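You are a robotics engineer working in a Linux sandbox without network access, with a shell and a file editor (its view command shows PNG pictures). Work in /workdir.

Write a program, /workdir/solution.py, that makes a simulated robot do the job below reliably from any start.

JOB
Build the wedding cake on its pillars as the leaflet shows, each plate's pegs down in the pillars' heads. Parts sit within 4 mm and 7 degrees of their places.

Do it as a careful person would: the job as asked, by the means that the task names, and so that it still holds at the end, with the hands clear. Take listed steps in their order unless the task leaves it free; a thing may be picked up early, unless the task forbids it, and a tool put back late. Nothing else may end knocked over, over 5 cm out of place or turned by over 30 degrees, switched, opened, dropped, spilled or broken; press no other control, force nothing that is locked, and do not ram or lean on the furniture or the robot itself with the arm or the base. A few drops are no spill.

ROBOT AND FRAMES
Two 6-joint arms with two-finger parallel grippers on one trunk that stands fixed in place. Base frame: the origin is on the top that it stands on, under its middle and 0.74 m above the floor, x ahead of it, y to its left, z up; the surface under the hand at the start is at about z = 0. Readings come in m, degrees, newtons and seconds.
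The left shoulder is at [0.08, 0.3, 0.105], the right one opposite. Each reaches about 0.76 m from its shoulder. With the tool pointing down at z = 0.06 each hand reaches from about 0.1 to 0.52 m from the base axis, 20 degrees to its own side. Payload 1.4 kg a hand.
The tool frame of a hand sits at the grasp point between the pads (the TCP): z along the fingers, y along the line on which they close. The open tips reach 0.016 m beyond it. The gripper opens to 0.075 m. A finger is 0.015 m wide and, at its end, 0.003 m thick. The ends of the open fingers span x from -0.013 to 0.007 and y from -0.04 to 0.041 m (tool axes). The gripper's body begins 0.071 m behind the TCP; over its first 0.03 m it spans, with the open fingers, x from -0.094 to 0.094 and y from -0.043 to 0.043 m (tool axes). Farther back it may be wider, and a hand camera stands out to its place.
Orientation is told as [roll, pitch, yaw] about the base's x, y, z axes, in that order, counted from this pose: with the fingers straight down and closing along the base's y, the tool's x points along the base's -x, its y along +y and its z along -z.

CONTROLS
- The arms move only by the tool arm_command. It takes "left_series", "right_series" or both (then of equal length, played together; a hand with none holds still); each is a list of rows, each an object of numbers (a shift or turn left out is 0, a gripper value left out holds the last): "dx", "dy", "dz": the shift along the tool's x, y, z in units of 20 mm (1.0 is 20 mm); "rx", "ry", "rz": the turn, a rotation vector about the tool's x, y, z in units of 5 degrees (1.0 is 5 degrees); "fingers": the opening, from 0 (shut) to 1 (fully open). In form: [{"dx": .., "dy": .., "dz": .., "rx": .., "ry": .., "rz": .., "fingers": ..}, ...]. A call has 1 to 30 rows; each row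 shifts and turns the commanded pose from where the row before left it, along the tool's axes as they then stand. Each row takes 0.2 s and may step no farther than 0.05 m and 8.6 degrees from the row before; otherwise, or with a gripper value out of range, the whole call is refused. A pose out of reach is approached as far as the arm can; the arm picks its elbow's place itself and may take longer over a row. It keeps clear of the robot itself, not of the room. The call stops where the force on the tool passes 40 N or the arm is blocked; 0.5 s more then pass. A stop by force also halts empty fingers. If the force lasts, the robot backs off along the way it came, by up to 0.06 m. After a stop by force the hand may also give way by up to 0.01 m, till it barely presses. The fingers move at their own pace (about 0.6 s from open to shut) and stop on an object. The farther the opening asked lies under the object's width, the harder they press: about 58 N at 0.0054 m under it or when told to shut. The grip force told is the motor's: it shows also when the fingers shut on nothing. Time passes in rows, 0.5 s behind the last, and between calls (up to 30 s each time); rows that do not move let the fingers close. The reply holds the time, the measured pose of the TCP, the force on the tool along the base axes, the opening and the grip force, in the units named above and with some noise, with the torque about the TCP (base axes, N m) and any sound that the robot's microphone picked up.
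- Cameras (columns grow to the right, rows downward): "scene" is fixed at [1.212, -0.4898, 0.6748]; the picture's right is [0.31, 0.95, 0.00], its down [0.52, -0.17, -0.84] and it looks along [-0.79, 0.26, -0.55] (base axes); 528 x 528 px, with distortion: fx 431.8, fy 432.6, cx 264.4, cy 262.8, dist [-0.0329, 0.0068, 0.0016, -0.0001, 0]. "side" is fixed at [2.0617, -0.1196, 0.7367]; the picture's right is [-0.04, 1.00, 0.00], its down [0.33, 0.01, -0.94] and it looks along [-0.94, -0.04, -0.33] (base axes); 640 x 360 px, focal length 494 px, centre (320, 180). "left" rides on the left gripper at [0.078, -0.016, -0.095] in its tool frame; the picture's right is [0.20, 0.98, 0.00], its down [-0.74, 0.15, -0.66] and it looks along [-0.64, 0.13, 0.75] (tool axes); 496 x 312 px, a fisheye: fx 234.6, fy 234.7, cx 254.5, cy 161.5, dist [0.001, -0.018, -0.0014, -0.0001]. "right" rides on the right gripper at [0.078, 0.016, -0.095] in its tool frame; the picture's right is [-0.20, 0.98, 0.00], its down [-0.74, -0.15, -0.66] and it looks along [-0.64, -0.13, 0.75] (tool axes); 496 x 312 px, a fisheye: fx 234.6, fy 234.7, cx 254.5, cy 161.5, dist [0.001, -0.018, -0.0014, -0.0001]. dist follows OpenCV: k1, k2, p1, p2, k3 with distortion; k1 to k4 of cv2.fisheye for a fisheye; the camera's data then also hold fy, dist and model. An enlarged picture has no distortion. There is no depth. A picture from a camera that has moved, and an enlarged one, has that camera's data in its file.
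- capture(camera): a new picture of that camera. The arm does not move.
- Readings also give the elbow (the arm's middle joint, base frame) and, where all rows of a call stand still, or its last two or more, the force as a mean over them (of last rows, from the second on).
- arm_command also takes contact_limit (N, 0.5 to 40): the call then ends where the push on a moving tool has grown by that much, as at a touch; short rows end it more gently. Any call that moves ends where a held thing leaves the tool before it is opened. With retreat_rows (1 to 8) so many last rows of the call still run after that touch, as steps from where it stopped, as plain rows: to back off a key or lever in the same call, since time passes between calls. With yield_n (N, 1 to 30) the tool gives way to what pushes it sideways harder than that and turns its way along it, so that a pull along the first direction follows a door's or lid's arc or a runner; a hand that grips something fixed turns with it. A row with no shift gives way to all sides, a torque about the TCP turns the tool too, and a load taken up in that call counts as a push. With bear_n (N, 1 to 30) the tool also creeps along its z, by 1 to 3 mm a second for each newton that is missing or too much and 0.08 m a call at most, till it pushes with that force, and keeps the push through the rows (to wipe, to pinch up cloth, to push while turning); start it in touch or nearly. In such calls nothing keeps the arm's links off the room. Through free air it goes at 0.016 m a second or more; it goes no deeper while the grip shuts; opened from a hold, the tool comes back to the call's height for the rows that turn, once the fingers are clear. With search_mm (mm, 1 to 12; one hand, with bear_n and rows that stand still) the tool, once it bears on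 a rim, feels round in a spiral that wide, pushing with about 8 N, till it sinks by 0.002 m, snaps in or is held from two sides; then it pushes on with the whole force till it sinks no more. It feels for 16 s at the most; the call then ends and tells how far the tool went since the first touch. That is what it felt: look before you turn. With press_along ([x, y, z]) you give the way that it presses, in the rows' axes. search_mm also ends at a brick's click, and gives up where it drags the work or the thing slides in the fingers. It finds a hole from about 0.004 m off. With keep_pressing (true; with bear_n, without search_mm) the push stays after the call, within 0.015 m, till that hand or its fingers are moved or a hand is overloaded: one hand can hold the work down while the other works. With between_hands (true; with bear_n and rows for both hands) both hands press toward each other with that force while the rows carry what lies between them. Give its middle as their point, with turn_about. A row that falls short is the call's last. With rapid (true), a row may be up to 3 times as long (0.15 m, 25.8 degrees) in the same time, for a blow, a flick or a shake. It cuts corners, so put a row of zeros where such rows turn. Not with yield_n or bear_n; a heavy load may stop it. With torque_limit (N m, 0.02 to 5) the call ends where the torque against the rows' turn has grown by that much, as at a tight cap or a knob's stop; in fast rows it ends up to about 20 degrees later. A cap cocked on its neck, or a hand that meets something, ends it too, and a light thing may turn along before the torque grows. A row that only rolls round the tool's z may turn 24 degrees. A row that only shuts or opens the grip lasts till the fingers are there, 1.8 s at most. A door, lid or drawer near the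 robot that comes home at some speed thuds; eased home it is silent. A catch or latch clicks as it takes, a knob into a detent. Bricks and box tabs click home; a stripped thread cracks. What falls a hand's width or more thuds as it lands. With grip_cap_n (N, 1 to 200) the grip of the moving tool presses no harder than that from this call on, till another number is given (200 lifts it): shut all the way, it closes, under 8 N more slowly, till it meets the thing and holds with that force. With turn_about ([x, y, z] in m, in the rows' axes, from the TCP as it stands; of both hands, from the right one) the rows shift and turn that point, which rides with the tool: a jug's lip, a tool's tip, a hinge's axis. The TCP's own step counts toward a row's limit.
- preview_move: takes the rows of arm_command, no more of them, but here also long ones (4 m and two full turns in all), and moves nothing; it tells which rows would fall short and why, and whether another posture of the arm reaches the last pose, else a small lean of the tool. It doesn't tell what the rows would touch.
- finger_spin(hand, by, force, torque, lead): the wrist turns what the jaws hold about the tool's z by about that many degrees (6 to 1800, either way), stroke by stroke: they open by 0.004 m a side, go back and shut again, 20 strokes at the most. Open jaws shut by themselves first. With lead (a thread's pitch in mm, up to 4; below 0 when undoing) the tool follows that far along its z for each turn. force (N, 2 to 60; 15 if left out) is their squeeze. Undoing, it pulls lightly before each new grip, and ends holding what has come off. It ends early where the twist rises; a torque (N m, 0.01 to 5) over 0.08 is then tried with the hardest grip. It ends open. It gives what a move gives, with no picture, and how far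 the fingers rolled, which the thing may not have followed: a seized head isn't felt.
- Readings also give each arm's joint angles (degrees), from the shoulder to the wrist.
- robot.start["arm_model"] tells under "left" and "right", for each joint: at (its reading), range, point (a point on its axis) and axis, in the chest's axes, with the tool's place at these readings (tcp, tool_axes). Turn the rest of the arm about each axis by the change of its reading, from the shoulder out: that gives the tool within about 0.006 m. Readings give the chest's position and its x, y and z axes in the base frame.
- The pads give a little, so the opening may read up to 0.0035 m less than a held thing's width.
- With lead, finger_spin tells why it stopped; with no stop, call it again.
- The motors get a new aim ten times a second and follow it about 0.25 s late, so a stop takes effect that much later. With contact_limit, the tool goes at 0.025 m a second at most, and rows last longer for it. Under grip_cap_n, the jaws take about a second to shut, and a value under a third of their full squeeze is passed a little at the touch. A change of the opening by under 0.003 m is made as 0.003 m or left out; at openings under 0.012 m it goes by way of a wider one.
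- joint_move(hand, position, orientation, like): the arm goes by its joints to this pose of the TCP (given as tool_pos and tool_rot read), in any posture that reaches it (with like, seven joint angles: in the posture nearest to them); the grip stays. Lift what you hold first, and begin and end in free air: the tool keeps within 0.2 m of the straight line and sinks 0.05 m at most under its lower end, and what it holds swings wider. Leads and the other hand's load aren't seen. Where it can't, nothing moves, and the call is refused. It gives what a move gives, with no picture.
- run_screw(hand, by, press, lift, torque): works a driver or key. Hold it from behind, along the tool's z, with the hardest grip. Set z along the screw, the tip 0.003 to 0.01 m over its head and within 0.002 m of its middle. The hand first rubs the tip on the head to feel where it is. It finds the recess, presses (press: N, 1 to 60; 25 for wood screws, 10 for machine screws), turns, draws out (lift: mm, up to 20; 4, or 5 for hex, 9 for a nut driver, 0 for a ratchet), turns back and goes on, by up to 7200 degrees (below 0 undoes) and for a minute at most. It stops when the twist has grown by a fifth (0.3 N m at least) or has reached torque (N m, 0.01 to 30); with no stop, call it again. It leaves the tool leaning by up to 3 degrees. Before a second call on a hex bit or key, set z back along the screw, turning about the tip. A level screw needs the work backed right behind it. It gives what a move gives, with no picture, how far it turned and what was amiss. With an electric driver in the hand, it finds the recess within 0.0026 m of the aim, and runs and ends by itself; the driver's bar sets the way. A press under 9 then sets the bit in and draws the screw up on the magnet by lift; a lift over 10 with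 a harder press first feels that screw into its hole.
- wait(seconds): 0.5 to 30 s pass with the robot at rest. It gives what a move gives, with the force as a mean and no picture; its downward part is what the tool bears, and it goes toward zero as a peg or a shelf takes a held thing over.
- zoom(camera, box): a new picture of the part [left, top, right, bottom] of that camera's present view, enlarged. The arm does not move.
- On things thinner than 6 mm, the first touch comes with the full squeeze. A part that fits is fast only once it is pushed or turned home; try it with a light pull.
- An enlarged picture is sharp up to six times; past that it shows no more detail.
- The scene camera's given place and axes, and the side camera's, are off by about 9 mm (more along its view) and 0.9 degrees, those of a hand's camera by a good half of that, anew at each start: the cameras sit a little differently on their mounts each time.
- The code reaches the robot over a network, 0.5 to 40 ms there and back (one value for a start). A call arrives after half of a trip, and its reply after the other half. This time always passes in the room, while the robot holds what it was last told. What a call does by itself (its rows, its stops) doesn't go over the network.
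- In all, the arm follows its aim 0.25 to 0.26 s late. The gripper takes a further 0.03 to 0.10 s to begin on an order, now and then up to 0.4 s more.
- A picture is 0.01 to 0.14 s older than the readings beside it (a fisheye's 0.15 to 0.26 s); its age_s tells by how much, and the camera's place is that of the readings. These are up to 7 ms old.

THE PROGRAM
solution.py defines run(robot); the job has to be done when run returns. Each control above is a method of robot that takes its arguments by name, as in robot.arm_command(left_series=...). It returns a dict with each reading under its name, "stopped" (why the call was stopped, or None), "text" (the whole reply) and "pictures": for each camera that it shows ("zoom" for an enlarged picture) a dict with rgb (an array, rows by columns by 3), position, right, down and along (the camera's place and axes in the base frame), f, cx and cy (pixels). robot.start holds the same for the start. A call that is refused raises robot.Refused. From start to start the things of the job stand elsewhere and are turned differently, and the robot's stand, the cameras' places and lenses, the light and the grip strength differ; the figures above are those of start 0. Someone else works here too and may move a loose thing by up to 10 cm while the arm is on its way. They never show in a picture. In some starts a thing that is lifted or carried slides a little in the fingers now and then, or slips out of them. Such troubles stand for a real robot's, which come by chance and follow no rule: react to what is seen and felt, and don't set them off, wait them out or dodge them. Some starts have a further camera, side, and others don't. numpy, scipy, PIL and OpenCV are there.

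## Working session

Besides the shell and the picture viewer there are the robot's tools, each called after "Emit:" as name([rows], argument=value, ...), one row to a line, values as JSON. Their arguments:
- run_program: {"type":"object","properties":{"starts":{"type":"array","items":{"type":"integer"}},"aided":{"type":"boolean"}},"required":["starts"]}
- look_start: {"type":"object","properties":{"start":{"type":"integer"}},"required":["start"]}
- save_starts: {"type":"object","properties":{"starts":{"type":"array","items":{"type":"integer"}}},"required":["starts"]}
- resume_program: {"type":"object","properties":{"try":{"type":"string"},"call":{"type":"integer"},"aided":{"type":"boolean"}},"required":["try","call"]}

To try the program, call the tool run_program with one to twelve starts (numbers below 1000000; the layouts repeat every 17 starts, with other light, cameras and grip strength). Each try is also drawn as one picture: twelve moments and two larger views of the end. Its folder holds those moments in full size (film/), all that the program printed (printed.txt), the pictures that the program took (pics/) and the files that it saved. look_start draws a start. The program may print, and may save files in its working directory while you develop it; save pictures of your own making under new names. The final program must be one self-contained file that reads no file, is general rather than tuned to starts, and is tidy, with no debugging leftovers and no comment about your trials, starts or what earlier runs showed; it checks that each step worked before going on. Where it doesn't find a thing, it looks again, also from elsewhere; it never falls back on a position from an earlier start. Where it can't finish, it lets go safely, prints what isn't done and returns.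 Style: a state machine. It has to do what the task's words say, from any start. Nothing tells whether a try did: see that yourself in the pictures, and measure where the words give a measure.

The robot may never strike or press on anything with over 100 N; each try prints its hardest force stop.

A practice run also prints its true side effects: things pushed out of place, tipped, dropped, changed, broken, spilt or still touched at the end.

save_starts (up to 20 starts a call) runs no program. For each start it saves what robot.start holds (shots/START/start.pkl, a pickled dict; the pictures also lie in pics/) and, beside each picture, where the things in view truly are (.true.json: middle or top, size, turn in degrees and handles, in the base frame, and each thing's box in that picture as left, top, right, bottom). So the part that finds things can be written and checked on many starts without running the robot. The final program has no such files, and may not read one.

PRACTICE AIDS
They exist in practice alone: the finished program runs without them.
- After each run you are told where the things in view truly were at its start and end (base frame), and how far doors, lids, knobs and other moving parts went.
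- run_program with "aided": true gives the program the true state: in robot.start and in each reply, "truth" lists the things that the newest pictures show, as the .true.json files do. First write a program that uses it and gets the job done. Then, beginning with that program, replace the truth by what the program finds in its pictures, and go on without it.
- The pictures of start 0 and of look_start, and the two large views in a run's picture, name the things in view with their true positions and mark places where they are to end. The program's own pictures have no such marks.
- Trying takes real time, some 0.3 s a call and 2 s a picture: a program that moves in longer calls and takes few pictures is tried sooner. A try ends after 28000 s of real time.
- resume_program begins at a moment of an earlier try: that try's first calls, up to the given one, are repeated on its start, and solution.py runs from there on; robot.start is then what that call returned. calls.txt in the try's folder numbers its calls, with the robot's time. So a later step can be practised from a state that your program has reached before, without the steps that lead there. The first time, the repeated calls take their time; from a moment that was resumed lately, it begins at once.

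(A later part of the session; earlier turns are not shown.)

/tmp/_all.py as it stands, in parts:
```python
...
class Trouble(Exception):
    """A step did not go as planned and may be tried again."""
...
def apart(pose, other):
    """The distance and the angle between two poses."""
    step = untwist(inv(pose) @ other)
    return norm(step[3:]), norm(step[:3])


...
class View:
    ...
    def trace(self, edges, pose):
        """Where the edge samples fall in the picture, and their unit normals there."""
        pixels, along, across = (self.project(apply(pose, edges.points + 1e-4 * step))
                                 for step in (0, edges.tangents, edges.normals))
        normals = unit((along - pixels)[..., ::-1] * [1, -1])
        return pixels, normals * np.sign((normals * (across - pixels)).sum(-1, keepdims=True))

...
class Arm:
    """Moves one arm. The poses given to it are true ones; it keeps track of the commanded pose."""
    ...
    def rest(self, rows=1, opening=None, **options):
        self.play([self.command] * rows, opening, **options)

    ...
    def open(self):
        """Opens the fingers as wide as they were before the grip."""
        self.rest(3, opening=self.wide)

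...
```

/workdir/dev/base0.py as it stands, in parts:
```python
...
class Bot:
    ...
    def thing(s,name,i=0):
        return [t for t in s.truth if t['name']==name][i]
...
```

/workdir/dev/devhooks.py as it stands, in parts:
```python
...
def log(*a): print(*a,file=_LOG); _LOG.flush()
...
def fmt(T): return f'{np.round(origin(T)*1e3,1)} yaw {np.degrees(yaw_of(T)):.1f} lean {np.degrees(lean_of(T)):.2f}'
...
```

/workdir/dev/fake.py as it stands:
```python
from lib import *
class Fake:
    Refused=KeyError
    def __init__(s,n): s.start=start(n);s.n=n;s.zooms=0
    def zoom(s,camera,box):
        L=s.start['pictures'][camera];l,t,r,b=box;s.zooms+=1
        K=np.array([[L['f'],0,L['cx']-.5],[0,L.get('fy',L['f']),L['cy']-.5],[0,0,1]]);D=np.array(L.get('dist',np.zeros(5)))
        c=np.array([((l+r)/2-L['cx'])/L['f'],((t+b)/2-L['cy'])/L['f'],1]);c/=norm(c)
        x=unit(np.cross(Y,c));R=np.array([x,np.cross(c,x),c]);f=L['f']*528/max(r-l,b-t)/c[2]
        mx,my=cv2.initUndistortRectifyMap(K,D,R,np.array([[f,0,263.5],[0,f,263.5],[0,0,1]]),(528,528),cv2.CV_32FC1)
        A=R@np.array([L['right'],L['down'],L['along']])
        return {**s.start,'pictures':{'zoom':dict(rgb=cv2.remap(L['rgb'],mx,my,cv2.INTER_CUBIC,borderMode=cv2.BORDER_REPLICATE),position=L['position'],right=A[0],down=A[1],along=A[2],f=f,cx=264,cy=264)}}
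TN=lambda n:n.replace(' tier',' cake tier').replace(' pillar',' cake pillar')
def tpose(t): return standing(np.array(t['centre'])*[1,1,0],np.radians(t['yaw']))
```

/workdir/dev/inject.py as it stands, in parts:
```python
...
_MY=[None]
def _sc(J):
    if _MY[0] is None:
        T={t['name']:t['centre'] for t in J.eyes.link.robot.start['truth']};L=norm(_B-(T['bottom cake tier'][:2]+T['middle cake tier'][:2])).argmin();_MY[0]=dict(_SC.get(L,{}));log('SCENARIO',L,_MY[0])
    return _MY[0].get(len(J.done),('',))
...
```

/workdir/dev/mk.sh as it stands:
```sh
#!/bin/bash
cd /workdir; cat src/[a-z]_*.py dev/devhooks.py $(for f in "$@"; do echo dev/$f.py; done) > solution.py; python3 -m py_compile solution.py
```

```bash
cd /workdir; python3 - <<'E'
s=open('dev/inject.py').read()
a=s.index('_SC=');b=s.index('_MY=')
s=s[:a]+"_SC={7:{4:('lift',.10)},8:{8:('lift',.10)},9:{4:('miss',),8:('lift',.06)},10:{4:('lift',.14),8:('miss',)},11:{8:('lift',.15)},13:{4:('lift',.06),8:('drop',0)}}\n"+s[b:]
s+='''
_play2=Arm.play
def _p2(arm,commands,opening=None,**o):
    J=_J[0]
    if _ST[0]=='pinch' and len(commands)==24 and J.thing.carrier is arm and _sc(J)[0]=='lift':
        h=_MY[0].pop(len(J.done))[1];_play2(arm,[c for c in commands if c[2,3]-commands[0][2,3]<h])
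        log('   INJECT lift drop');arm.rest(6,opening=.012);arm.rest(6,opening=0);arm.wide=.018;raise Trouble('injected drop')
    _play2(arm,commands,opening,**o)
Arm.play=_p2
'''
open('dev/inject.py','w').write(s)
s=open('dev/trace.py').read()
s+='''
_pr=plan_retake
def plan_retake(*a):
    r=_pr(*a);log('    RETAKE',r.pilot.arm.side,round(r.cost,1),'slope',np.degrees(apart(r.grip,r.sloped)[1]).round(),fmt(a[-1].pose));return r
'''
open('dev/trace.py','w').write(s)
E
bash dev/mk.sh trace inject; cd dev; Q=1 timeout 300 python3 t15.py 3 7
```

```text
3 30s NUDGE top 8.4 0.13 h-30.0 | mid e30/5.1 gap17 seat 2.1 k0 | top e30/5.6 gap17 seat 2.5 k120
7 43s | mid e35/9.4 gap11 seat 2.2 k0 NUDGE top 6.9 0.04 h-15.0 | top e30/5.0 gap17 seat 2.4 k0
```

Emit:
run_program(starts=[46,58,59,60,61,62,64], aided=true)

```text
start 46: the program ran to its end; ended at 892 s after 766 calls; force stops 0; side effects: none; picture: runs/021_start46/film.png
truly, at the start (base frame, m): bottom cake tier middle [0.343, -0.127, 0.036], turned 140.0 degrees; middle cake tier middle [0.583, -0.271, 0.034], turned 132.0 degrees; top cake tier middle [0.378, -0.421, 0.031], turned 131.0 degrees; tall cake pillar middle [0.266, 0.052, 0.048], turned -36.0 degrees; tall cake pillar middle [0.218, 0.088, 0.048], turned -36.0 degrees; tall cake pillar middle [0.169, 0.123, 0.048], turned -36.0 degrees; short cake pillar middle [0.301, 0.101, 0.04], turned -36.0 degrees; short cake pillar middle [0.253, 0.136, 0.04], turned -36.0 degrees; short cake pillar middle [0.205, 0.172, 0.04], turned -36.0 degrees; rose posy middle [0.158, -0.026, 0.04], turned -59.0 degrees; heart topper middle [0.112, 0.052, 0.048], turned 121.0 degrees; pillar block middle [0.235, 0.112, 0.016], turned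 144.0 degrees; leaflet middle [0.286, -0.641, 0.133], turned 136.0 degrees; trimmings block middle [0.135, 0.013, 0.016], turned 121.0 degrees
truly, at the end (base frame, m): bottom cake tier middle [0.343, -0.127, 0.036], turned 140.0 degrees; middle cake tier middle [0.342, -0.128, 0.15], turned 140.0 degrees; top cake tier middle [0.341, -0.128, 0.242], turned -100.0 degrees; tall cake pillar middle [0.307, -0.169, 0.089], turned -85.0 degrees; tall cake pillar middle [0.397, -0.137, 0.089], turned -81.0 degrees; tall cake pillar middle [0.324, -0.075, 0.089], turned -72.0 degrees; short cake pillar middle [0.32, -0.155, 0.192], turned -71.0 degrees; short cake pillar middle [0.375, -0.135, 0.192], turned -81.0 degrees; short cake pillar middle [0.33, -0.097, 0.192], turned -74.0 degrees; rose posy middle [0.342, -0.127, 0.081], turned -101.0 degrees; heart topper middle [0.341, -0.128, 0.289], turned -40.0 degrees
The cake is built.

start 58: the program ran to its end; ended at 960 s after 821 calls; force stops 0; side effects: none; picture: runs/021_start58/film.png
truly, at the start (base frame, m): bottom cake tier middle [0.355, -0.19, 0.036], turned 142.0 degrees; middle cake tier middle [0.624, -0.309, 0.034], turned 138.0 degrees; top cake tier middle [0.487, -0.421, 0.031], turned 142.0 degrees; tall cake pillar middle [0.284, 0.044, 0.048], turned -29.0 degrees; tall cake pillar middle [0.232, 0.073, 0.048], turned -29.0 degrees; tall cake pillar middle [0.179, 0.102, 0.048], turned -29.0 degrees; short cake pillar middle [0.313, 0.097, 0.04], turned -29.0 degrees; short cake pillar middle [0.261, 0.126, 0.04], turned -29.0 degrees; short cake pillar middle [0.208, 0.155, 0.04], turned -29.0 degrees; rose posy middle [0.195, -0.057, 0.04], turned -18.0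 degrees; heart topper middle [0.11, -0.029, 0.048], turned 162.0 degrees; pillar block middle [0.246, 0.099, 0.016], turned 151.0 degrees; leaflet middle [0.252, -0.543, 0.133], turned 133.0 degrees; trimmings block middle [0.153, -0.043, 0.016], turned 162.0 degrees
truly, at the end (base frame, m): bottom cake tier middle [0.355, -0.19, 0.036], turned 142.0 degrees; middle cake tier middle [0.356, -0.19, 0.15], turned 142.0 degrees; top cake tier middle [0.357, -0.19, 0.242], turned -98.0 degrees; tall cake pillar middle [0.335, -0.139, 0.089], turned -48.0 degrees; tall cake pillar middle [0.409, -0.198, 0.089], turned -78.0 degrees; tall cake pillar middle [0.322, -0.233, 0.089], turned -93.0 degrees; short cake pillar middle [0.343, -0.159, 0.192], turned -72.0 degrees; short cake pillar middle [0.389, -0.195, 0.192], turned -78.0 degrees; short cake pillar middle [0.335, -0.217, 0.192], turned -101.0 degrees; rose posy middle [0.356, -0.19, 0.081], turned -58.0 degrees; heart topper middle [0.356, -0.19, 0.289], turned -38.0 degrees; leaflet middle [0.252, -0.543, 0.133], turned 133.0 degrees
Trouble in PINCH: injected drop.
The cake is built.

start 59: the program ran to its end; ended at 948 s after 750 calls; force stops 0; side effects: none; picture: runs/021_start59/film.png
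truly, at the start (base frame, m): bottom cake tier middle [0.378, -0.184, 0.036], turned 133.0 degrees; middle cake tier middle [0.66, -0.328, 0.034], turned 143.0 degrees; top cake tier middle [0.452, -0.443, 0.031], turned 146.0 degrees; tall cake pillar middle [0.315, 0.025, 0.048], turned -35.0 degrees; tall cake pillar middle [0.266, 0.06, 0.048], turned -35.0 degrees; tall cake pillar middle [0.217, 0.094, 0.048], turned -35.0 degrees; short cake pillar middle [0.35, 0.074, 0.04], turned -35.0 degrees; short cake pillar middle [0.301, 0.109, 0.04], turned -35.0 degrees; short cake pillar middle [0.252, 0.143, 0.04], turned -35.0 degrees; rose posy middle [0.162, -0.153, 0.04], turned -27.0 degrees; heart topper middle [0.082, -0.112, 0.048], turned 153.0 degrees; pillar block middle [0.283, 0.084, 0.016], turned 145.0 degrees; trimmings block middle [0.122, -0.133, 0.016], turned 153.0 degrees; leaflet middle [0.315, -0.64, 0.133], turned 139.0 degrees
truly, at the end (base frame, m): bottom cake tier middle [0.378, -0.184, 0.036], turned 133.0 degrees; middle cake tier middle [0.378, -0.185, 0.15], turned 133.0 degrees; top cake tier middle [0.439, -0.459, 0.019], turned 143.0 degrees; tall cake pillar middle [0.431, -0.201, 0.089], turned -78.0 degrees; tall cake pillar middle [0.366, -0.131, 0.089], turned -37.0 degrees; tall cake pillar middle [0.338, -0.221, 0.089], turned -87.0 degrees; short cake pillar middle [0.411, -0.195, 0.192], turned -78.0 degrees; short cake pillar middle [0.371, -0.151, 0.192], turned -68.0 degrees; short cake pillar middle [0.353, -0.208, 0.192], turned -88.0 degrees; rose posy middle [0.378, -0.184, 0.081], turned 13.0 degrees; heart topper middle [0.082, -0.112, 0.048], turned 153.0 degrees
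Trouble in PINCH: injected drop.
Trouble in PINCH: the top tier is not where it was.
Trouble in PINCH: the top tier is not where it was.
Trouble in NUDGE: the top tier is not where it was.
Trouble in PINCH: the top tier is not where it was.
Trouble in PINCH: the top tier is not where it was.
Trouble in NUDGE: the top tier is not where it was.
Trouble in NUDGE: the top tier is not where it was.
Trouble in PINCH: the top tier is not where it was.
Trouble in PINCH: the top tier is not where it was.
Trouble in PINCH: the top tier is not where it was.
Not done: top tier, heart topper.

start 60: the program ran to its end; ended at 920 s after 793 calls; force stops 0; side effects: none; picture: runs/021_start60/film.png
truly, at the start (base frame, m): bottom cake tier middle [0.412, -0.123, 0.036], turned 131.0 degrees; middle cake tier middle [0.602, -0.278, 0.034], turned 139.0 degrees; top cake tier middle [0.446, -0.407, 0.031], turned 114.0 degrees; tall cake pillar middle [0.258, 0.038, 0.048], turned -58.0 degrees; tall cake pillar middle [0.226, 0.088, 0.048], turned -58.0 degrees; tall cake pillar middle [0.194, 0.139, 0.048], turned -58.0 degrees; short cake pillar middle [0.308, 0.07, 0.04], turned -58.0 degrees; short cake pillar middle [0.276, 0.12, 0.04], turned -58.0 degrees; short cake pillar middle [0.244, 0.171, 0.04], turned -58.0 degrees; rose posy middle [0.222, -0.193, 0.04], turned -49.0 degrees; heart topper middle [0.162, -0.125, 0.048], turned 131.0 degrees; pillar block middle [0.251, 0.104, 0.016], turned 122.0 degrees; trimmings block middle [0.192, -0.159, 0.016], turned 131.0 degrees; leaflet middle [0.336, -0.629, 0.133], turned 121.0 degrees
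truly, at the end (base frame, m): bottom cake tier middle [0.412, -0.123, 0.036], turned 131.0 degrees; middle cake tier middle [0.413, -0.122, 0.15], turned 131.0 degrees; top cake tier middle [0.413, -0.122, 0.242], turned -108.0 degrees; tall cake pillar middle [0.401, -0.069, 0.089], turned -83.0 degrees; tall cake pillar middle [0.465, -0.14, 0.089], turned -94.0 degrees; tall cake pillar middle [0.371, -0.159, 0.089], turned -114.0 degrees; short cake pillar middle [0.446, -0.132, 0.192], turned -90.0 degrees; short cake pillar middle [0.388, -0.145, 0.192], turned -90.0 degrees; short cake pillar middle [0.406, -0.089, 0.192], turned -99.0 degrees; rose posy middle [0.413, -0.123, 0.081], turned -19.0 degrees; heart topper middle [0.428, -0.385, 0.009], turned 68.0 degrees; trimmings block middle [0.192, -0.159, 0.016], turned 131.0 degrees; pillar block middle [0.251, 0.104, 0.016], turned 122.0 degrees
Trouble in PINCH: injected drop.
Trouble in SEAT: a pose is out of the right arm's reach.
Trouble in SEAT: the heart topper's seat cannot be reached with this grip.
Trouble in PICK: no grip on the heart topper can be reached.
Trouble in PICK: no grip on the heart topper can be reached.
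Trouble in PICK: no grip on the heart topper can be reached.
Trouble in PICK: no grip on the heart topper can be reached.
Trouble in PICK: no grip on the heart topper can be reached.
Trouble in PICK: no grip on the heart topper can be reached.
Trouble in PICK: no grip on the heart topper can be reached.
Trouble in PICK: no grip on the heart topper can be reached.
Trouble in PICK: no grip on the heart topper can be reached.
Not done: heart topper.

start 61: the program ran to its end; ended at 957 s after 823 calls; force stops 0; side effects: none; picture: runs/021_start61/film.png
truly, at the start (base frame, m): bottom cake tier middle [0.379, -0.162, 0.036], turned 133.0 degrees; middle cake tier middle [0.635, -0.338, 0.034], turned 138.0 degrees; top cake tier middle [0.467, -0.43, 0.031], turned 136.0 degrees; tall cake pillar middle [0.248, 0.036, 0.048], turned -62.0 degrees; tall cake pillar middle [0.22, 0.089, 0.048], turned -62.0 degrees; tall cake pillar middle [0.192, 0.142, 0.048], turned -62.0 degrees; short cake pillar middle [0.301, 0.064, 0.04], turned -62.0 degrees; short cake pillar middle [0.273, 0.117, 0.04], turned -62.0 degrees; short cake pillar middle [0.245, 0.17, 0.04], turned -62.0 degrees; rose posy middle [0.193, -0.078, 0.04], turned -60.0 degrees; heart topper middle [0.148, 0.0, 0.048], turned 120.0 degrees; pillar block middle [0.246, 0.103, 0.016], turned 118.0 degrees; leaflet middle [0.39, -0.628, 0.133], turned 133.0 degrees; trimmings block middle [0.171, -0.039, 0.016], turned 120.0 degrees
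truly, at the end (base frame, m): bottom cake tier middle [0.379, -0.162, 0.036], turned 133.0 degrees; middle cake tier middle [0.38, -0.161, 0.15], turned 133.0 degrees; top cake tier middle [0.381, -0.16, 0.242], turned -109.0 degrees; tall cake pillar middle [0.432, -0.179, 0.089], turned -98.0 degrees; tall cake pillar middle [0.339, -0.2, 0.089], turned -107.0 degrees; tall cake pillar middle [0.367, -0.109, 0.089], turned -96.0 degrees; short cake pillar middle [0.413, -0.172, 0.192], turned -95.0 degrees; short cake pillar middle [0.373, -0.127, 0.192], turned -83.0 degrees; short cake pillar middle [0.355, -0.184, 0.192], turned -98.0 degrees; rose posy middle [0.378, -0.163, 0.081], turned -97.0 degrees; heart topper middle [0.381, -0.16, 0.289], turned -34.0 degrees
Trouble in PINCH: injected drop.
The cake is built.

start 62: the program ran to its end; ended at 968 s after 787 calls; force stops 0; side effects: none; picture: runs/021_start62/film.png
truly, at the start (base frame, m): bottom cake tier middle [0.406, -0.145, 0.036], turned 133.0 degrees; middle cake tier middle [0.609, -0.298, 0.034], turned 136.0 degrees; top cake tier middle [0.505, -0.431, 0.031], turned 131.0 degrees; tall cake pillar middle [0.27, 0.036, 0.048], turned -47.0 degrees; tall cake pillar middle [0.229, 0.08, 0.048], turned -47.0 degrees; tall cake pillar middle [0.187, 0.124, 0.048], turned -47.0 degrees; short cake pillar middle [0.313, 0.077, 0.04], turned -47.0 degrees; short cake pillar middle [0.272, 0.121, 0.04], turned -47.0 degrees; short cake pillar middle [0.231, 0.165, 0.04], turned -47.0 degrees; rose posy middle [0.166, -0.062, 0.04], turned -71.0 degrees; heart topper middle [0.136, 0.023, 0.048], turned 109.0 degrees; pillar block middle [0.25, 0.101, 0.016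], turned 133.0 degrees; leaflet middle [0.305, -0.57, 0.133], turned 148.0 degrees; trimmings block middle [0.151, -0.019, 0.016], turned 109.0 degrees
truly, at the end (base frame, m): bottom cake tier middle [0.406, -0.145, 0.036], turned 133.0 degrees; middle cake tier middle [0.406, -0.145, 0.15], turned 133.0 degrees; top cake tier middle [0.405, -0.145, 0.242], turned 133.0 degrees; tall cake pillar middle [0.393, -0.092, 0.089], turned -68.0 degrees; tall cake pillar middle [0.366, -0.183, 0.089], turned -88.0 degrees; tall cake pillar middle [0.459, -0.162, 0.089], turned -89.0 degrees; short cake pillar middle [0.38, -0.168, 0.192], turned -78.0 degrees; short cake pillar middle [0.438, -0.156, 0.192], turned -89.0 degrees; short cake pillar middle [0.398, -0.112, 0.192], turned -97.0 degrees; rose posy middle [0.406, -0.145, 0.081], turned -108.0 degrees; heart topper middle [0.404, -0.145, 0.289], turned -47.0 degrees; leaflet middle [0.304, -0.572, 0.133], turned 148.0 degrees; pillar block middle [0.25, 0.101, 0.016], turned 133.0 degrees
Trouble in PINCH: injected drop.
The cake is built.

start 64: the program ran to its end; ended at 902 s after 789 calls; force stops 0; side effects: none; picture: runs/021_start64/film.png
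truly, at the start (base frame, m): bottom cake tier middle [0.382, -0.122, 0.036], turned 134.0 degrees; middle cake tier middle [0.58, -0.257, 0.034], turned 139.0 degrees; top cake tier middle [0.426, -0.36, 0.031], turned 136.0 degrees; tall cake pillar middle [0.29, 0.031, 0.048], turned -40.0 degrees; tall cake pillar middle [0.244, 0.069, 0.048], turned -40.0 degrees; tall cake pillar middle [0.198, 0.108, 0.048], turned -40.0 degrees; short cake pillar middle [0.328, 0.077, 0.04], turned -40.0 degrees; short cake pillar middle [0.282, 0.115, 0.04], turned -40.0 degrees; short cake pillar middle [0.236, 0.154, 0.04], turned -40.0 degrees; rose posy middle [0.178, -0.05, 0.04], turned -78.0 degrees; heart topper middle [0.159, 0.038, 0.048], turned 102.0 degrees; pillar block middle [0.263, 0.092, 0.016], turned 140.0 degrees; leaflet middle [0.386, -0.644, 0.133], turned 151.0 degrees; trimmings block middle [0.169, -0.006, 0.016], turned 102.0 degrees
truly, at the end (base frame, m): bottom cake tier middle [0.382, -0.122, 0.036], turned 134.0 degrees; middle cake tier middle [0.381, -0.123, 0.15], turned 134.0 degrees; top cake tier middle [0.522, -0.284, 0.019], turned 105.0 degrees; tall cake pillar middle [0.435, -0.137, 0.089], turned -76.0 degrees; tall cake pillar middle [0.368, -0.069, 0.089], turned -57.0 degrees; tall cake pillar middle [0.342, -0.161, 0.089], turned -88.0 degrees; short cake pillar middle [0.357, -0.147, 0.192], turned -90.0 degrees; short cake pillar middle [0.414, -0.132, 0.192], turned -86.0 degrees; short cake pillar middle [0.373, -0.09, 0.192], turned -95.0 degrees; rose posy middle [0.382, -0.122, 0.081], turned -104.0 degrees; heart topper middle [0.159, 0.038, 0.048], turned 102.0 degrees
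Trouble in NUDGE: the top tier has been moved.
Trouble in PINCH: injected drop.
Trouble in SEAT: injected drop.
Trouble in PINCH: the top tier is not where it was.
Trouble in PINCH: the top tier is not where it was.
Trouble in PINCH: the top tier is not where it was.
Trouble in PINCH: the top tier is not where it was.
Trouble in PINCH: the top tier is not where it was.
Trouble in PINCH: the top tier is not where it was.
Trouble in PINCH: the top tier is not where it was.
Trouble in PINCH: the top tier is not where it was.
Trouble in PINCH: the top tier is not where it was.
Trouble in PINCH: the top tier is not where it was.
Not done: top tier, heart topper.
```

```bash
cd /workdir/runs; awk '/== pick 9/{f=1} f' 021_start60/log.txt | grep -v "^      play" | cut -c1-220 | head -50; echo; awk '/== seat 9/{f=1} f' 021_start60/log.txt | head -24 | cut -c1-220
```

```text
== pick 9 t 779.5 cpu 145
    PICK right 7.9 hold (0.036000000000000004, 0) spin -20.0 tilt 55.0 loose False
    route right 1 [ 28. -28. 130.  68.  35. -81.]
   125_pick_trimmings_block_right s=0.78 n=227 sh=0.69 [ 173.5 -182.8   -0.2] yaw 132.1 lean 0.06 d [ 0.2  0.5 -0.5] [ 0.51 -0.6  -0.33] TRUE [-18. -24.  19.] yaw 131.0 tilt 0 
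   126_pick_trimmings_block_right s=0.78 n=235 sh=0.71 [ 173.5 -183.3    0.2] yaw 132.0 lean 0.11 d [-0.  -0.5  0.4] [ 0.03  0.06 -0.1 ] TRUE [-18. -24.  19.] yaw 131.0 tilt 0 
   127_pick_heart_topper_right s=0.81 n=116 sh=0.75 [ 141.4 -149.9  102.4] yaw 112.6 lean 0.58 d [-0.7 -0.7  0.4] [ 0.36 -0.24 -0.01] TRUE [-20. -26.   1.] yaw 111.0 tilt 0 inhand [29.1  0.7 19.8]
== seat 9 t 812.5 cpu 151
    route right 2 [ 34.  11.  45.  73. 115.  19.]
   128_seat_top_tier_right s=0.81 n=217 sh=0.88 [ 393.2 -143.8  210.5] yaw 132.9 lean 0.37 d [-1.9  2.  -1.5] [-0.36 -0.14 -0.31] TRUE [-20. -22.  -1.] yaw -108.0 tilt 0 
   129_seat_heart_topper_right s=0.82 n=114 sh=0.83 [ 414.2 -146.3  312.2] yaw 2.7 lean 22.34 d [ 18.2   0.1 -10. ] [  1.83 -22.47  -0.25] TRUE [-19. -21.  -1.] yaw 2.0 tilt 23 inhand [26.6 -0.2 40.4]
!! TROUBLE seat a pose is out of the right arm's reach
== recover 9 t 822.8 cpu 152
== survey 9 t 826.6 cpu 152
    route right 1 [  0. -20.  70.  65.  90.   0.]
== choose 9 t 829.6 cpu 153
== seat 9 t 829.6 cpu 153
!! TROUBLE seat the heart topper's seat cannot be reached with this grip
== recover 9 t 829.6 cpu 153
== survey 9 t 831.3 cpu 153
== choose 9 t 831.3 cpu 154
== set_down 9 t 831.3 cpu 154
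    route right 1 [ -9.  26.  72.  75.  90. -10.]
   ## truth moved heart topper (array([ 0.412, -0.359,  0.038]), -1.0) -> [ 0.428 -0.385  0.009] 68.0 tilt 102 t 848.7
== survey 9 t 852.1 cpu 158
    route right 1 [  0. -20.  70.  65.  90.   0.]
== choose 9 t 854.7 cpu 159
== seek 9 t 854.7 cpu 159
    route right 1 [-15.  -4.  93.  77.  83.   8.]
    136_HUNT_right [ 0.393 -0.38   0.01 ] [([0.428, -0.385, 0.009], 68.0, 102)]
   137_seek_heart_topper_right s=0.35 n=164 sh=1.00 [ 388.4 -402.2    8.3] yaw 74.4 lean 90.77  TRUE [-24. -22.  -1.] yaw 68.0 tilt 102 
   138_seek_heart_topper_right s=0.34 n=164 sh=1.00 [ 389.3 -396.    11.8] yaw 69.4 lean 89.79  TRUE [-23. -17.   3.] yaw 68.0 tilt 102 
   139_seek_heart_topper_right s=0.17 n=166 sh=1.00 [ 298.3 -444.6   13.8] yaw 16.1 lean 85.92  TRUE [-125.  -75.    6.] yaw 68.0 tilt 102 
   140_seek_heart_topper_right s=0.56 n=160 sh=1.00 [ 398.  -399.2   11.9] yaw 69.4 lean 102.14  TRUE [-15. -20.  -1.] yaw 68.0 tilt 102 
    hunt merit 0.56 [ 398.  -399.2   11.9] yaw 69.4 lean 102.14
== survey 9 t 858.4 cpu 164
    route right 1 [  0. -20.  70.  65.  90.   0.]
== choose 9 t 865.2 cpu 164
== pick 9 t 865.2 cpu 164
!! TROUBLE pick no grip on the heart topper can be reached
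== recover 9 t 865.2 cpu 167
== survey 9 t 870.6 cpu 167
== choose 9 t 870.6 cpu 167
== pick 9 t 870.6 cpu 167
!! TROUBLE pick no grip on the heart topper can be reached
== recover 9 t 870.6 cpu 171
== survey 9 t 876.8 cpu 171
== choose 9 t 876.8 cpu 171
== pick 9 t 876.8 cpu 171
!! TROUBLE pick no grip on the heart topper can be reached
== recover 9 t 876.8 cpu 174

== seat 9 t 812.5 cpu 151
    route right 2 [ 34.  11.  45.  73. 115.  19.]
      play25  right t 818.9 p [ 399.7 -145.3  370.2] read-cmd [ 2.6  2.3 -1. ] [-0.14  0.33  0.29] F [3.0, 3.0, 6.2] T [-0.08, 0.07, -0.06] w 0.0048 16.1 
      play2  right t 819.8 p [ 398.5 -148.4  356.8] read-cmd [ 4.   1.3 -0.3] [-0.49  0.45  0.06] F [3.7, 4.4, 6.2] T [0.01, 0.05, -0.08] w 0.0048 15.7 
      play1  right t 820.5 p [ 396.9 -147.1  355.7] read-cmd [ 3.7  1.9 -0.7] [-0.68  0.53  0.07] F [2.8, 1.6, 3.7] T [0.0, 0.05, 0.02] w 0.0048 15.4 
      play1  right t 821.3 p [ 396.8 -147.5  355. ] read-cmd [ 3.5  1.9 -1.8] [-0.78  0.52  0.1 ] F [1.4, 2.3, 3.6] T [-0.02, 0.02, -0.01] w 0.0048 16.0 
      play1  right t 822.1 p [ 397. -148.  357.] read-cmd [ 3.4  1.4 -0.8] [-0.66  0.25  0.04] F [-3.3, -3.7, -7.5] T [-0.01, -0.09, -0.04] w 0.0048 16.0 
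      play1  right t 822.8 p [ 396.8 -147.6  357.3] read-cmd [ 3.2  1.8 -0.5] [-0.49  0.26 -0.01] F [-3.2, -2.4, -2.4] T [-0.04, -0.02, 0.0] w 0.0048 16.1 
   128_seat_top_tier_right s=0.81 n=217 sh=0.88 [ 393.2 -143.8  210.5] yaw 132.9 lean 0.37 d [-1.9  2.  -1.5] [-0.36 -0.14 -0.31] TRUE [-20. -22.  -1.] yaw -108.0 tilt 0 
   129_seat_heart_topper_right s=0.82 n=114 sh=0.83 [ 414.2 -146.3  312.2] yaw 2.7 lean 22.34 d [ 18.2   0.1 -10. ] [  1.83 -22.47  -0.25] TRUE [-19. -21.  -1.] yaw 2.0 tilt 23 inhand [26.6 -0.2 40.4]
!! TROUBLE seat a pose is out of the right arm's reach
== recover 9 t 822.8 cpu 152
      play3 24 left t 824.8 p [310.6 278.9 411.2] read-cmd [-0.5  1.5 -0.5] [0.17 0.2  0.06] F [0.0, -0.9, 0.2] T [0.01, 0.0, -0.01] w 0.0245 0.1 
      play1  right t 825.5 p [ 396.8 -147.6  357.4] read-cmd [ 3.2  1.8 -0.4] [-0.49  0.26 -0.01] F [-1.9, -1.7, -3.0] T [-0.02, -0.03, 0.01] w 0.0048 15.7 
      play2  right t 826.6 p [ 396.4 -148.8  377.6] read-cmd [ 2.9  0.8 -0.2] [-0.38  0.27  0.05] F [-4.1, -3.1, -8.0] T [0.05, -0.08, -0.06] w 0.0048 16.1 
== survey 9 t 826.6 cpu 152
    route right 1 [  0. -20.  70.  65.  90.   0.]
      play12  right t 829.6 p [ 321.7 -319.4  405.9] read-cmd [ 1.6  2.3 -2.6] [-0.09  0.8  -0.18] F [0.5, 2.3, 2.5] T [-0.02, 0.0, -0.03] w 0.0048 16.0 
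== choose 9 t 829.6 cpu 153
== seat 9 t 829.6 cpu 153
!! TROUBLE seat the heart topper's seat cannot be reached with this grip
== recover 9 t 829.6 cpu 153
      play3 24 left t 831.3 p [310.6 278.9 411.2] read-cmd [-0.5  1.5 -0.5] [0.17 0.2  0.06] F [0.7, 0.0, 0.0] T [0.0, -0.03, 0.02] w 0.0245 0.0 
== survey 9 t 831.3 cpu 153
```

```bash
cd /workdir/runs; for s in 58 59 60 61 62 64; do echo "#### $s"; grep -A22 "INJECT lift\|INJECT drop" 021_start$s/log.txt | grep -v "^      play\|route" | cut -c1-200 | head -24; done
```

```text
#### 58
   INJECT lift drop
!! TROUBLE pinch injected drop
== recover 4 t 442.6 cpu 95
== survey 4 t 445.2 cpu 95
== choose 4 t 449.4 cpu 96
== seek 4 t 449.4 cpu 96
   075_seek_middle_tier_scene s=0.11 n=413 sh=1.00 [ 381.6 -213.4  120. ] yaw 165.4 lean 10.68  TRUE [-252.   66.  126.] yaw 146.0 tilt 0 
   076_seek_middle_tier_scene s=0.95 n=405 sh=1.00 [ 616.2 -296.2   -6.7] yaw 25.8 lean 0.05  TRUE [-12. -14.  -0.] yaw 146.0 tilt 0 
== survey 4 t 449.4 cpu 100
== choose 4 t 449.4 cpu 100
== clear_way 4 t 449.4 cpu 100
    PLAN PINCH 5.0 slope 30.0 head 48.0 up 0.9 (np.float64(0.0), np.float64(0.13))
== pinch 4 t 449.4 cpu 102
#### 59
   INJECT lift drop
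!! TROUBLE pinch injected drop
== recover 8 t 694.1 cpu 126
== survey 8 t 696.8 cpu 126
== choose 8 t 701.0 cpu 127
== seek 8 t 701.0 cpu 127
   114_seek_top_tier_scene s=0.10 n=261 sh=0.98 [ 331.5 -201.1  197.9] yaw 102.7 lean 1.99  TRUE [-107.  259.  210.] yaw 143.0 tilt 0 
   115_seek_top_tier_scene s=0.95 n=268 sh=1.00 [ 432.  -465.8  -11.6] yaw -36.3 lean 0.04  TRUE [-7. -7.  0.] yaw 143.0 tilt 0 
== survey 8 t 701.0 cpu 130
== choose 8 t 701.0 cpu 131
== clear_way 8 t 701.0 cpu 131
    PLAN PINCH 7.0 slope 35.0 head -12.0 up -0.8 (np.float64(0.04), np.float64(0.13))
== pinch 8 t 701.0 cpu 132
#### 60
   INJECT lift drop
!! TROUBLE pinch injected drop
== recover 8 t 706.7 cpu 133
== survey 8 t 707.8 cpu 133
== choose 8 t 707.8 cpu 133
== hand_over 8 t 707.8 cpu 133
   116_hand_over_top_tier_right s=0.83 n=299 sh=0.98 [ 465.  -202.1  255.3] yaw -168.9 lean 6.23 d [11.5 -4.4 -1.7] [ 0.02  3.59 -4.03] TRUE [-18. -21.   0.] yaw -170.0 tilt 7 inhand [47.3 19.7 49.9]
    pegs [(np.float64(0.92), 72), (np.float64(0.17), 72)]
   117_hand_over_top_tier_left s=0.81 n=257 sh=1.00 [ 461.4 -203.9  255.4] yaw -168.9 lean 6.63 d [-3.7 -1.6  0.3] [0.27 0.37 0.13] TRUE [-21. -22.   0.] yaw -170.0 tilt 7 
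    pegs [(np.float64(0.83), 48), (np.float64(0.2), 50)]
#### 61
   INJECT lift drop
!! TROUBLE pinch injected drop
== recover 4 t 438.1 cpu 97
== survey 4 t 440.6 cpu 97
== choose 4 t 444.8 cpu 98
== seek 4 t 444.8 cpu 98
   079_seek_middle_tier_scene s=0.11 n=408 sh=0.99 [ 351.1 -154.6  108.9] yaw 105.4 lean 1.62  TRUE [-266.  189.  108.] yaw 140.0 tilt 0 
   080_seek_middle_tier_scene s=0.93 n=409 sh=1.00 [ 611.7 -348.     0.2] yaw 20.4 lean 0.04  TRUE [-5. -5. -0.] yaw 140.0 tilt 0 
== survey 4 t 444.8 cpu 102
== choose 4 t 444.8 cpu 103
== clear_way 4 t 444.8 cpu 103
    PLAN PINCH 6.0 slope 30.0 head -32.0 up 0.9 (np.float64(0.0), np.float64(0.13))
== pinch 4 t 444.8 cpu 104
#### 62
   INJECT lift drop
!! TROUBLE pinch injected drop
== recover 8 t 711.7 cpu 132
== survey 8 t 718.8 cpu 132
== choose 8 t 722.8 cpu 133
== seek 8 t 722.8 cpu 133
   122_seek_top_tier_scene s=0.16 n=241 sh=0.92 [ 423.2 -160.   203.3] yaw 146.4 lean 3.98  TRUE [-169.  477.  203.] yaw -158.0 tilt 180 
   123_seek_top_tier_scene s=0.32 n=260 sh=1.00 [ 589.3 -643.1   34.7] yaw 1.8 lean 0.06  TRUE [-2. -4. 35.] yaw -158.0 tilt 180 
   124_seek_top_tier_scene s=0.43 n=30 sh=0.11 [248.1  82.5 -27.2] yaw -32.1 lean 4.90  TRUE [-345.  720.  -27.] yaw -158.0 tilt 180 
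   125_seek_top_tier_scene s=0.07 n=229 sh=0.87 [287.8  71.8 -21.1] yaw -17.0 lean 0.61  TRUE [-303.  711.  -21.] yaw -158.0 tilt 180 
   126_seek_top_tier_scene s=0.60 n=216 sh=1.00 [ 590.4 -642.1   61.8] yaw -37.9 lean 177.46  TRUE [-2. -4. -0.] yaw -158.0 tilt 180 
   127_seek_top_tier_scene s=0.00 n=0 sh=0.00 [ 353.3 -148.9   62. ] yaw 60.0 lean 180.00  TRUE [-238.  490.    0.] yaw -158.0 tilt 180 
   128_seek_top_tier_scene s=0.23 n=279 sh=1.00 [ 186.5 -448.8   46.8] yaw 55.2 lean 179.63  TRUE [-404.  190.  -15.] yaw -158.0 tilt 180 
#### 64
   INJECT lift drop
!! TROUBLE pinch injected drop
== recover 4 t 415.0 cpu 100
== survey 4 t 420.4 cpu 100
== choose 4 t 420.4 cpu 100
== hand_over 4 t 420.4 cpu 100
   084_hand_over_middle_tier_right s=0.75 n=193 sh=0.78 [ 561.3 -151.3  148.4] yaw 99.7 lean 5.87 d [10.9 -1.6  0.2] [-1.59  1.34 -5.3 ] TRUE [12.  9.  3.] yaw 100.0 tilt 6 inhand [ 50.2 -17.7  76.4]
--
   INJECT drop at [ 498.  -198.6  263.3] yaw -150.2 lean 3.14
time: 735.1
left_tool_pos: [0.484, -0.1344, 0.2806]
left_tool_rot: [-88.1, 10.3, 8.1]
left_force: [1.2, 0.3, -1.1]
left_mean force: [2.12, -0.79, -0.65]
left_torque: [0.02, 0.04, 0.0]
left_grip_width: 0.0244
left_finger_force: 0.0
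left_joint angles: [30.7, 40.6, 0.0, 68.6, -16.1, 38.5, 97.9]
left_elbow: [0.2251, 0.2021, 0.3061]
right_tool_pos: [0.3386, -0.3001, 0.418]
right_tool_rot: [-0.6, -65.2, 0.5]
right_force: [-0.4, 0.6, 2.3]
right_mean force: [0.56, 1.12, 1.67]
right_torque: [0.01, -0.04, -0.02]
```

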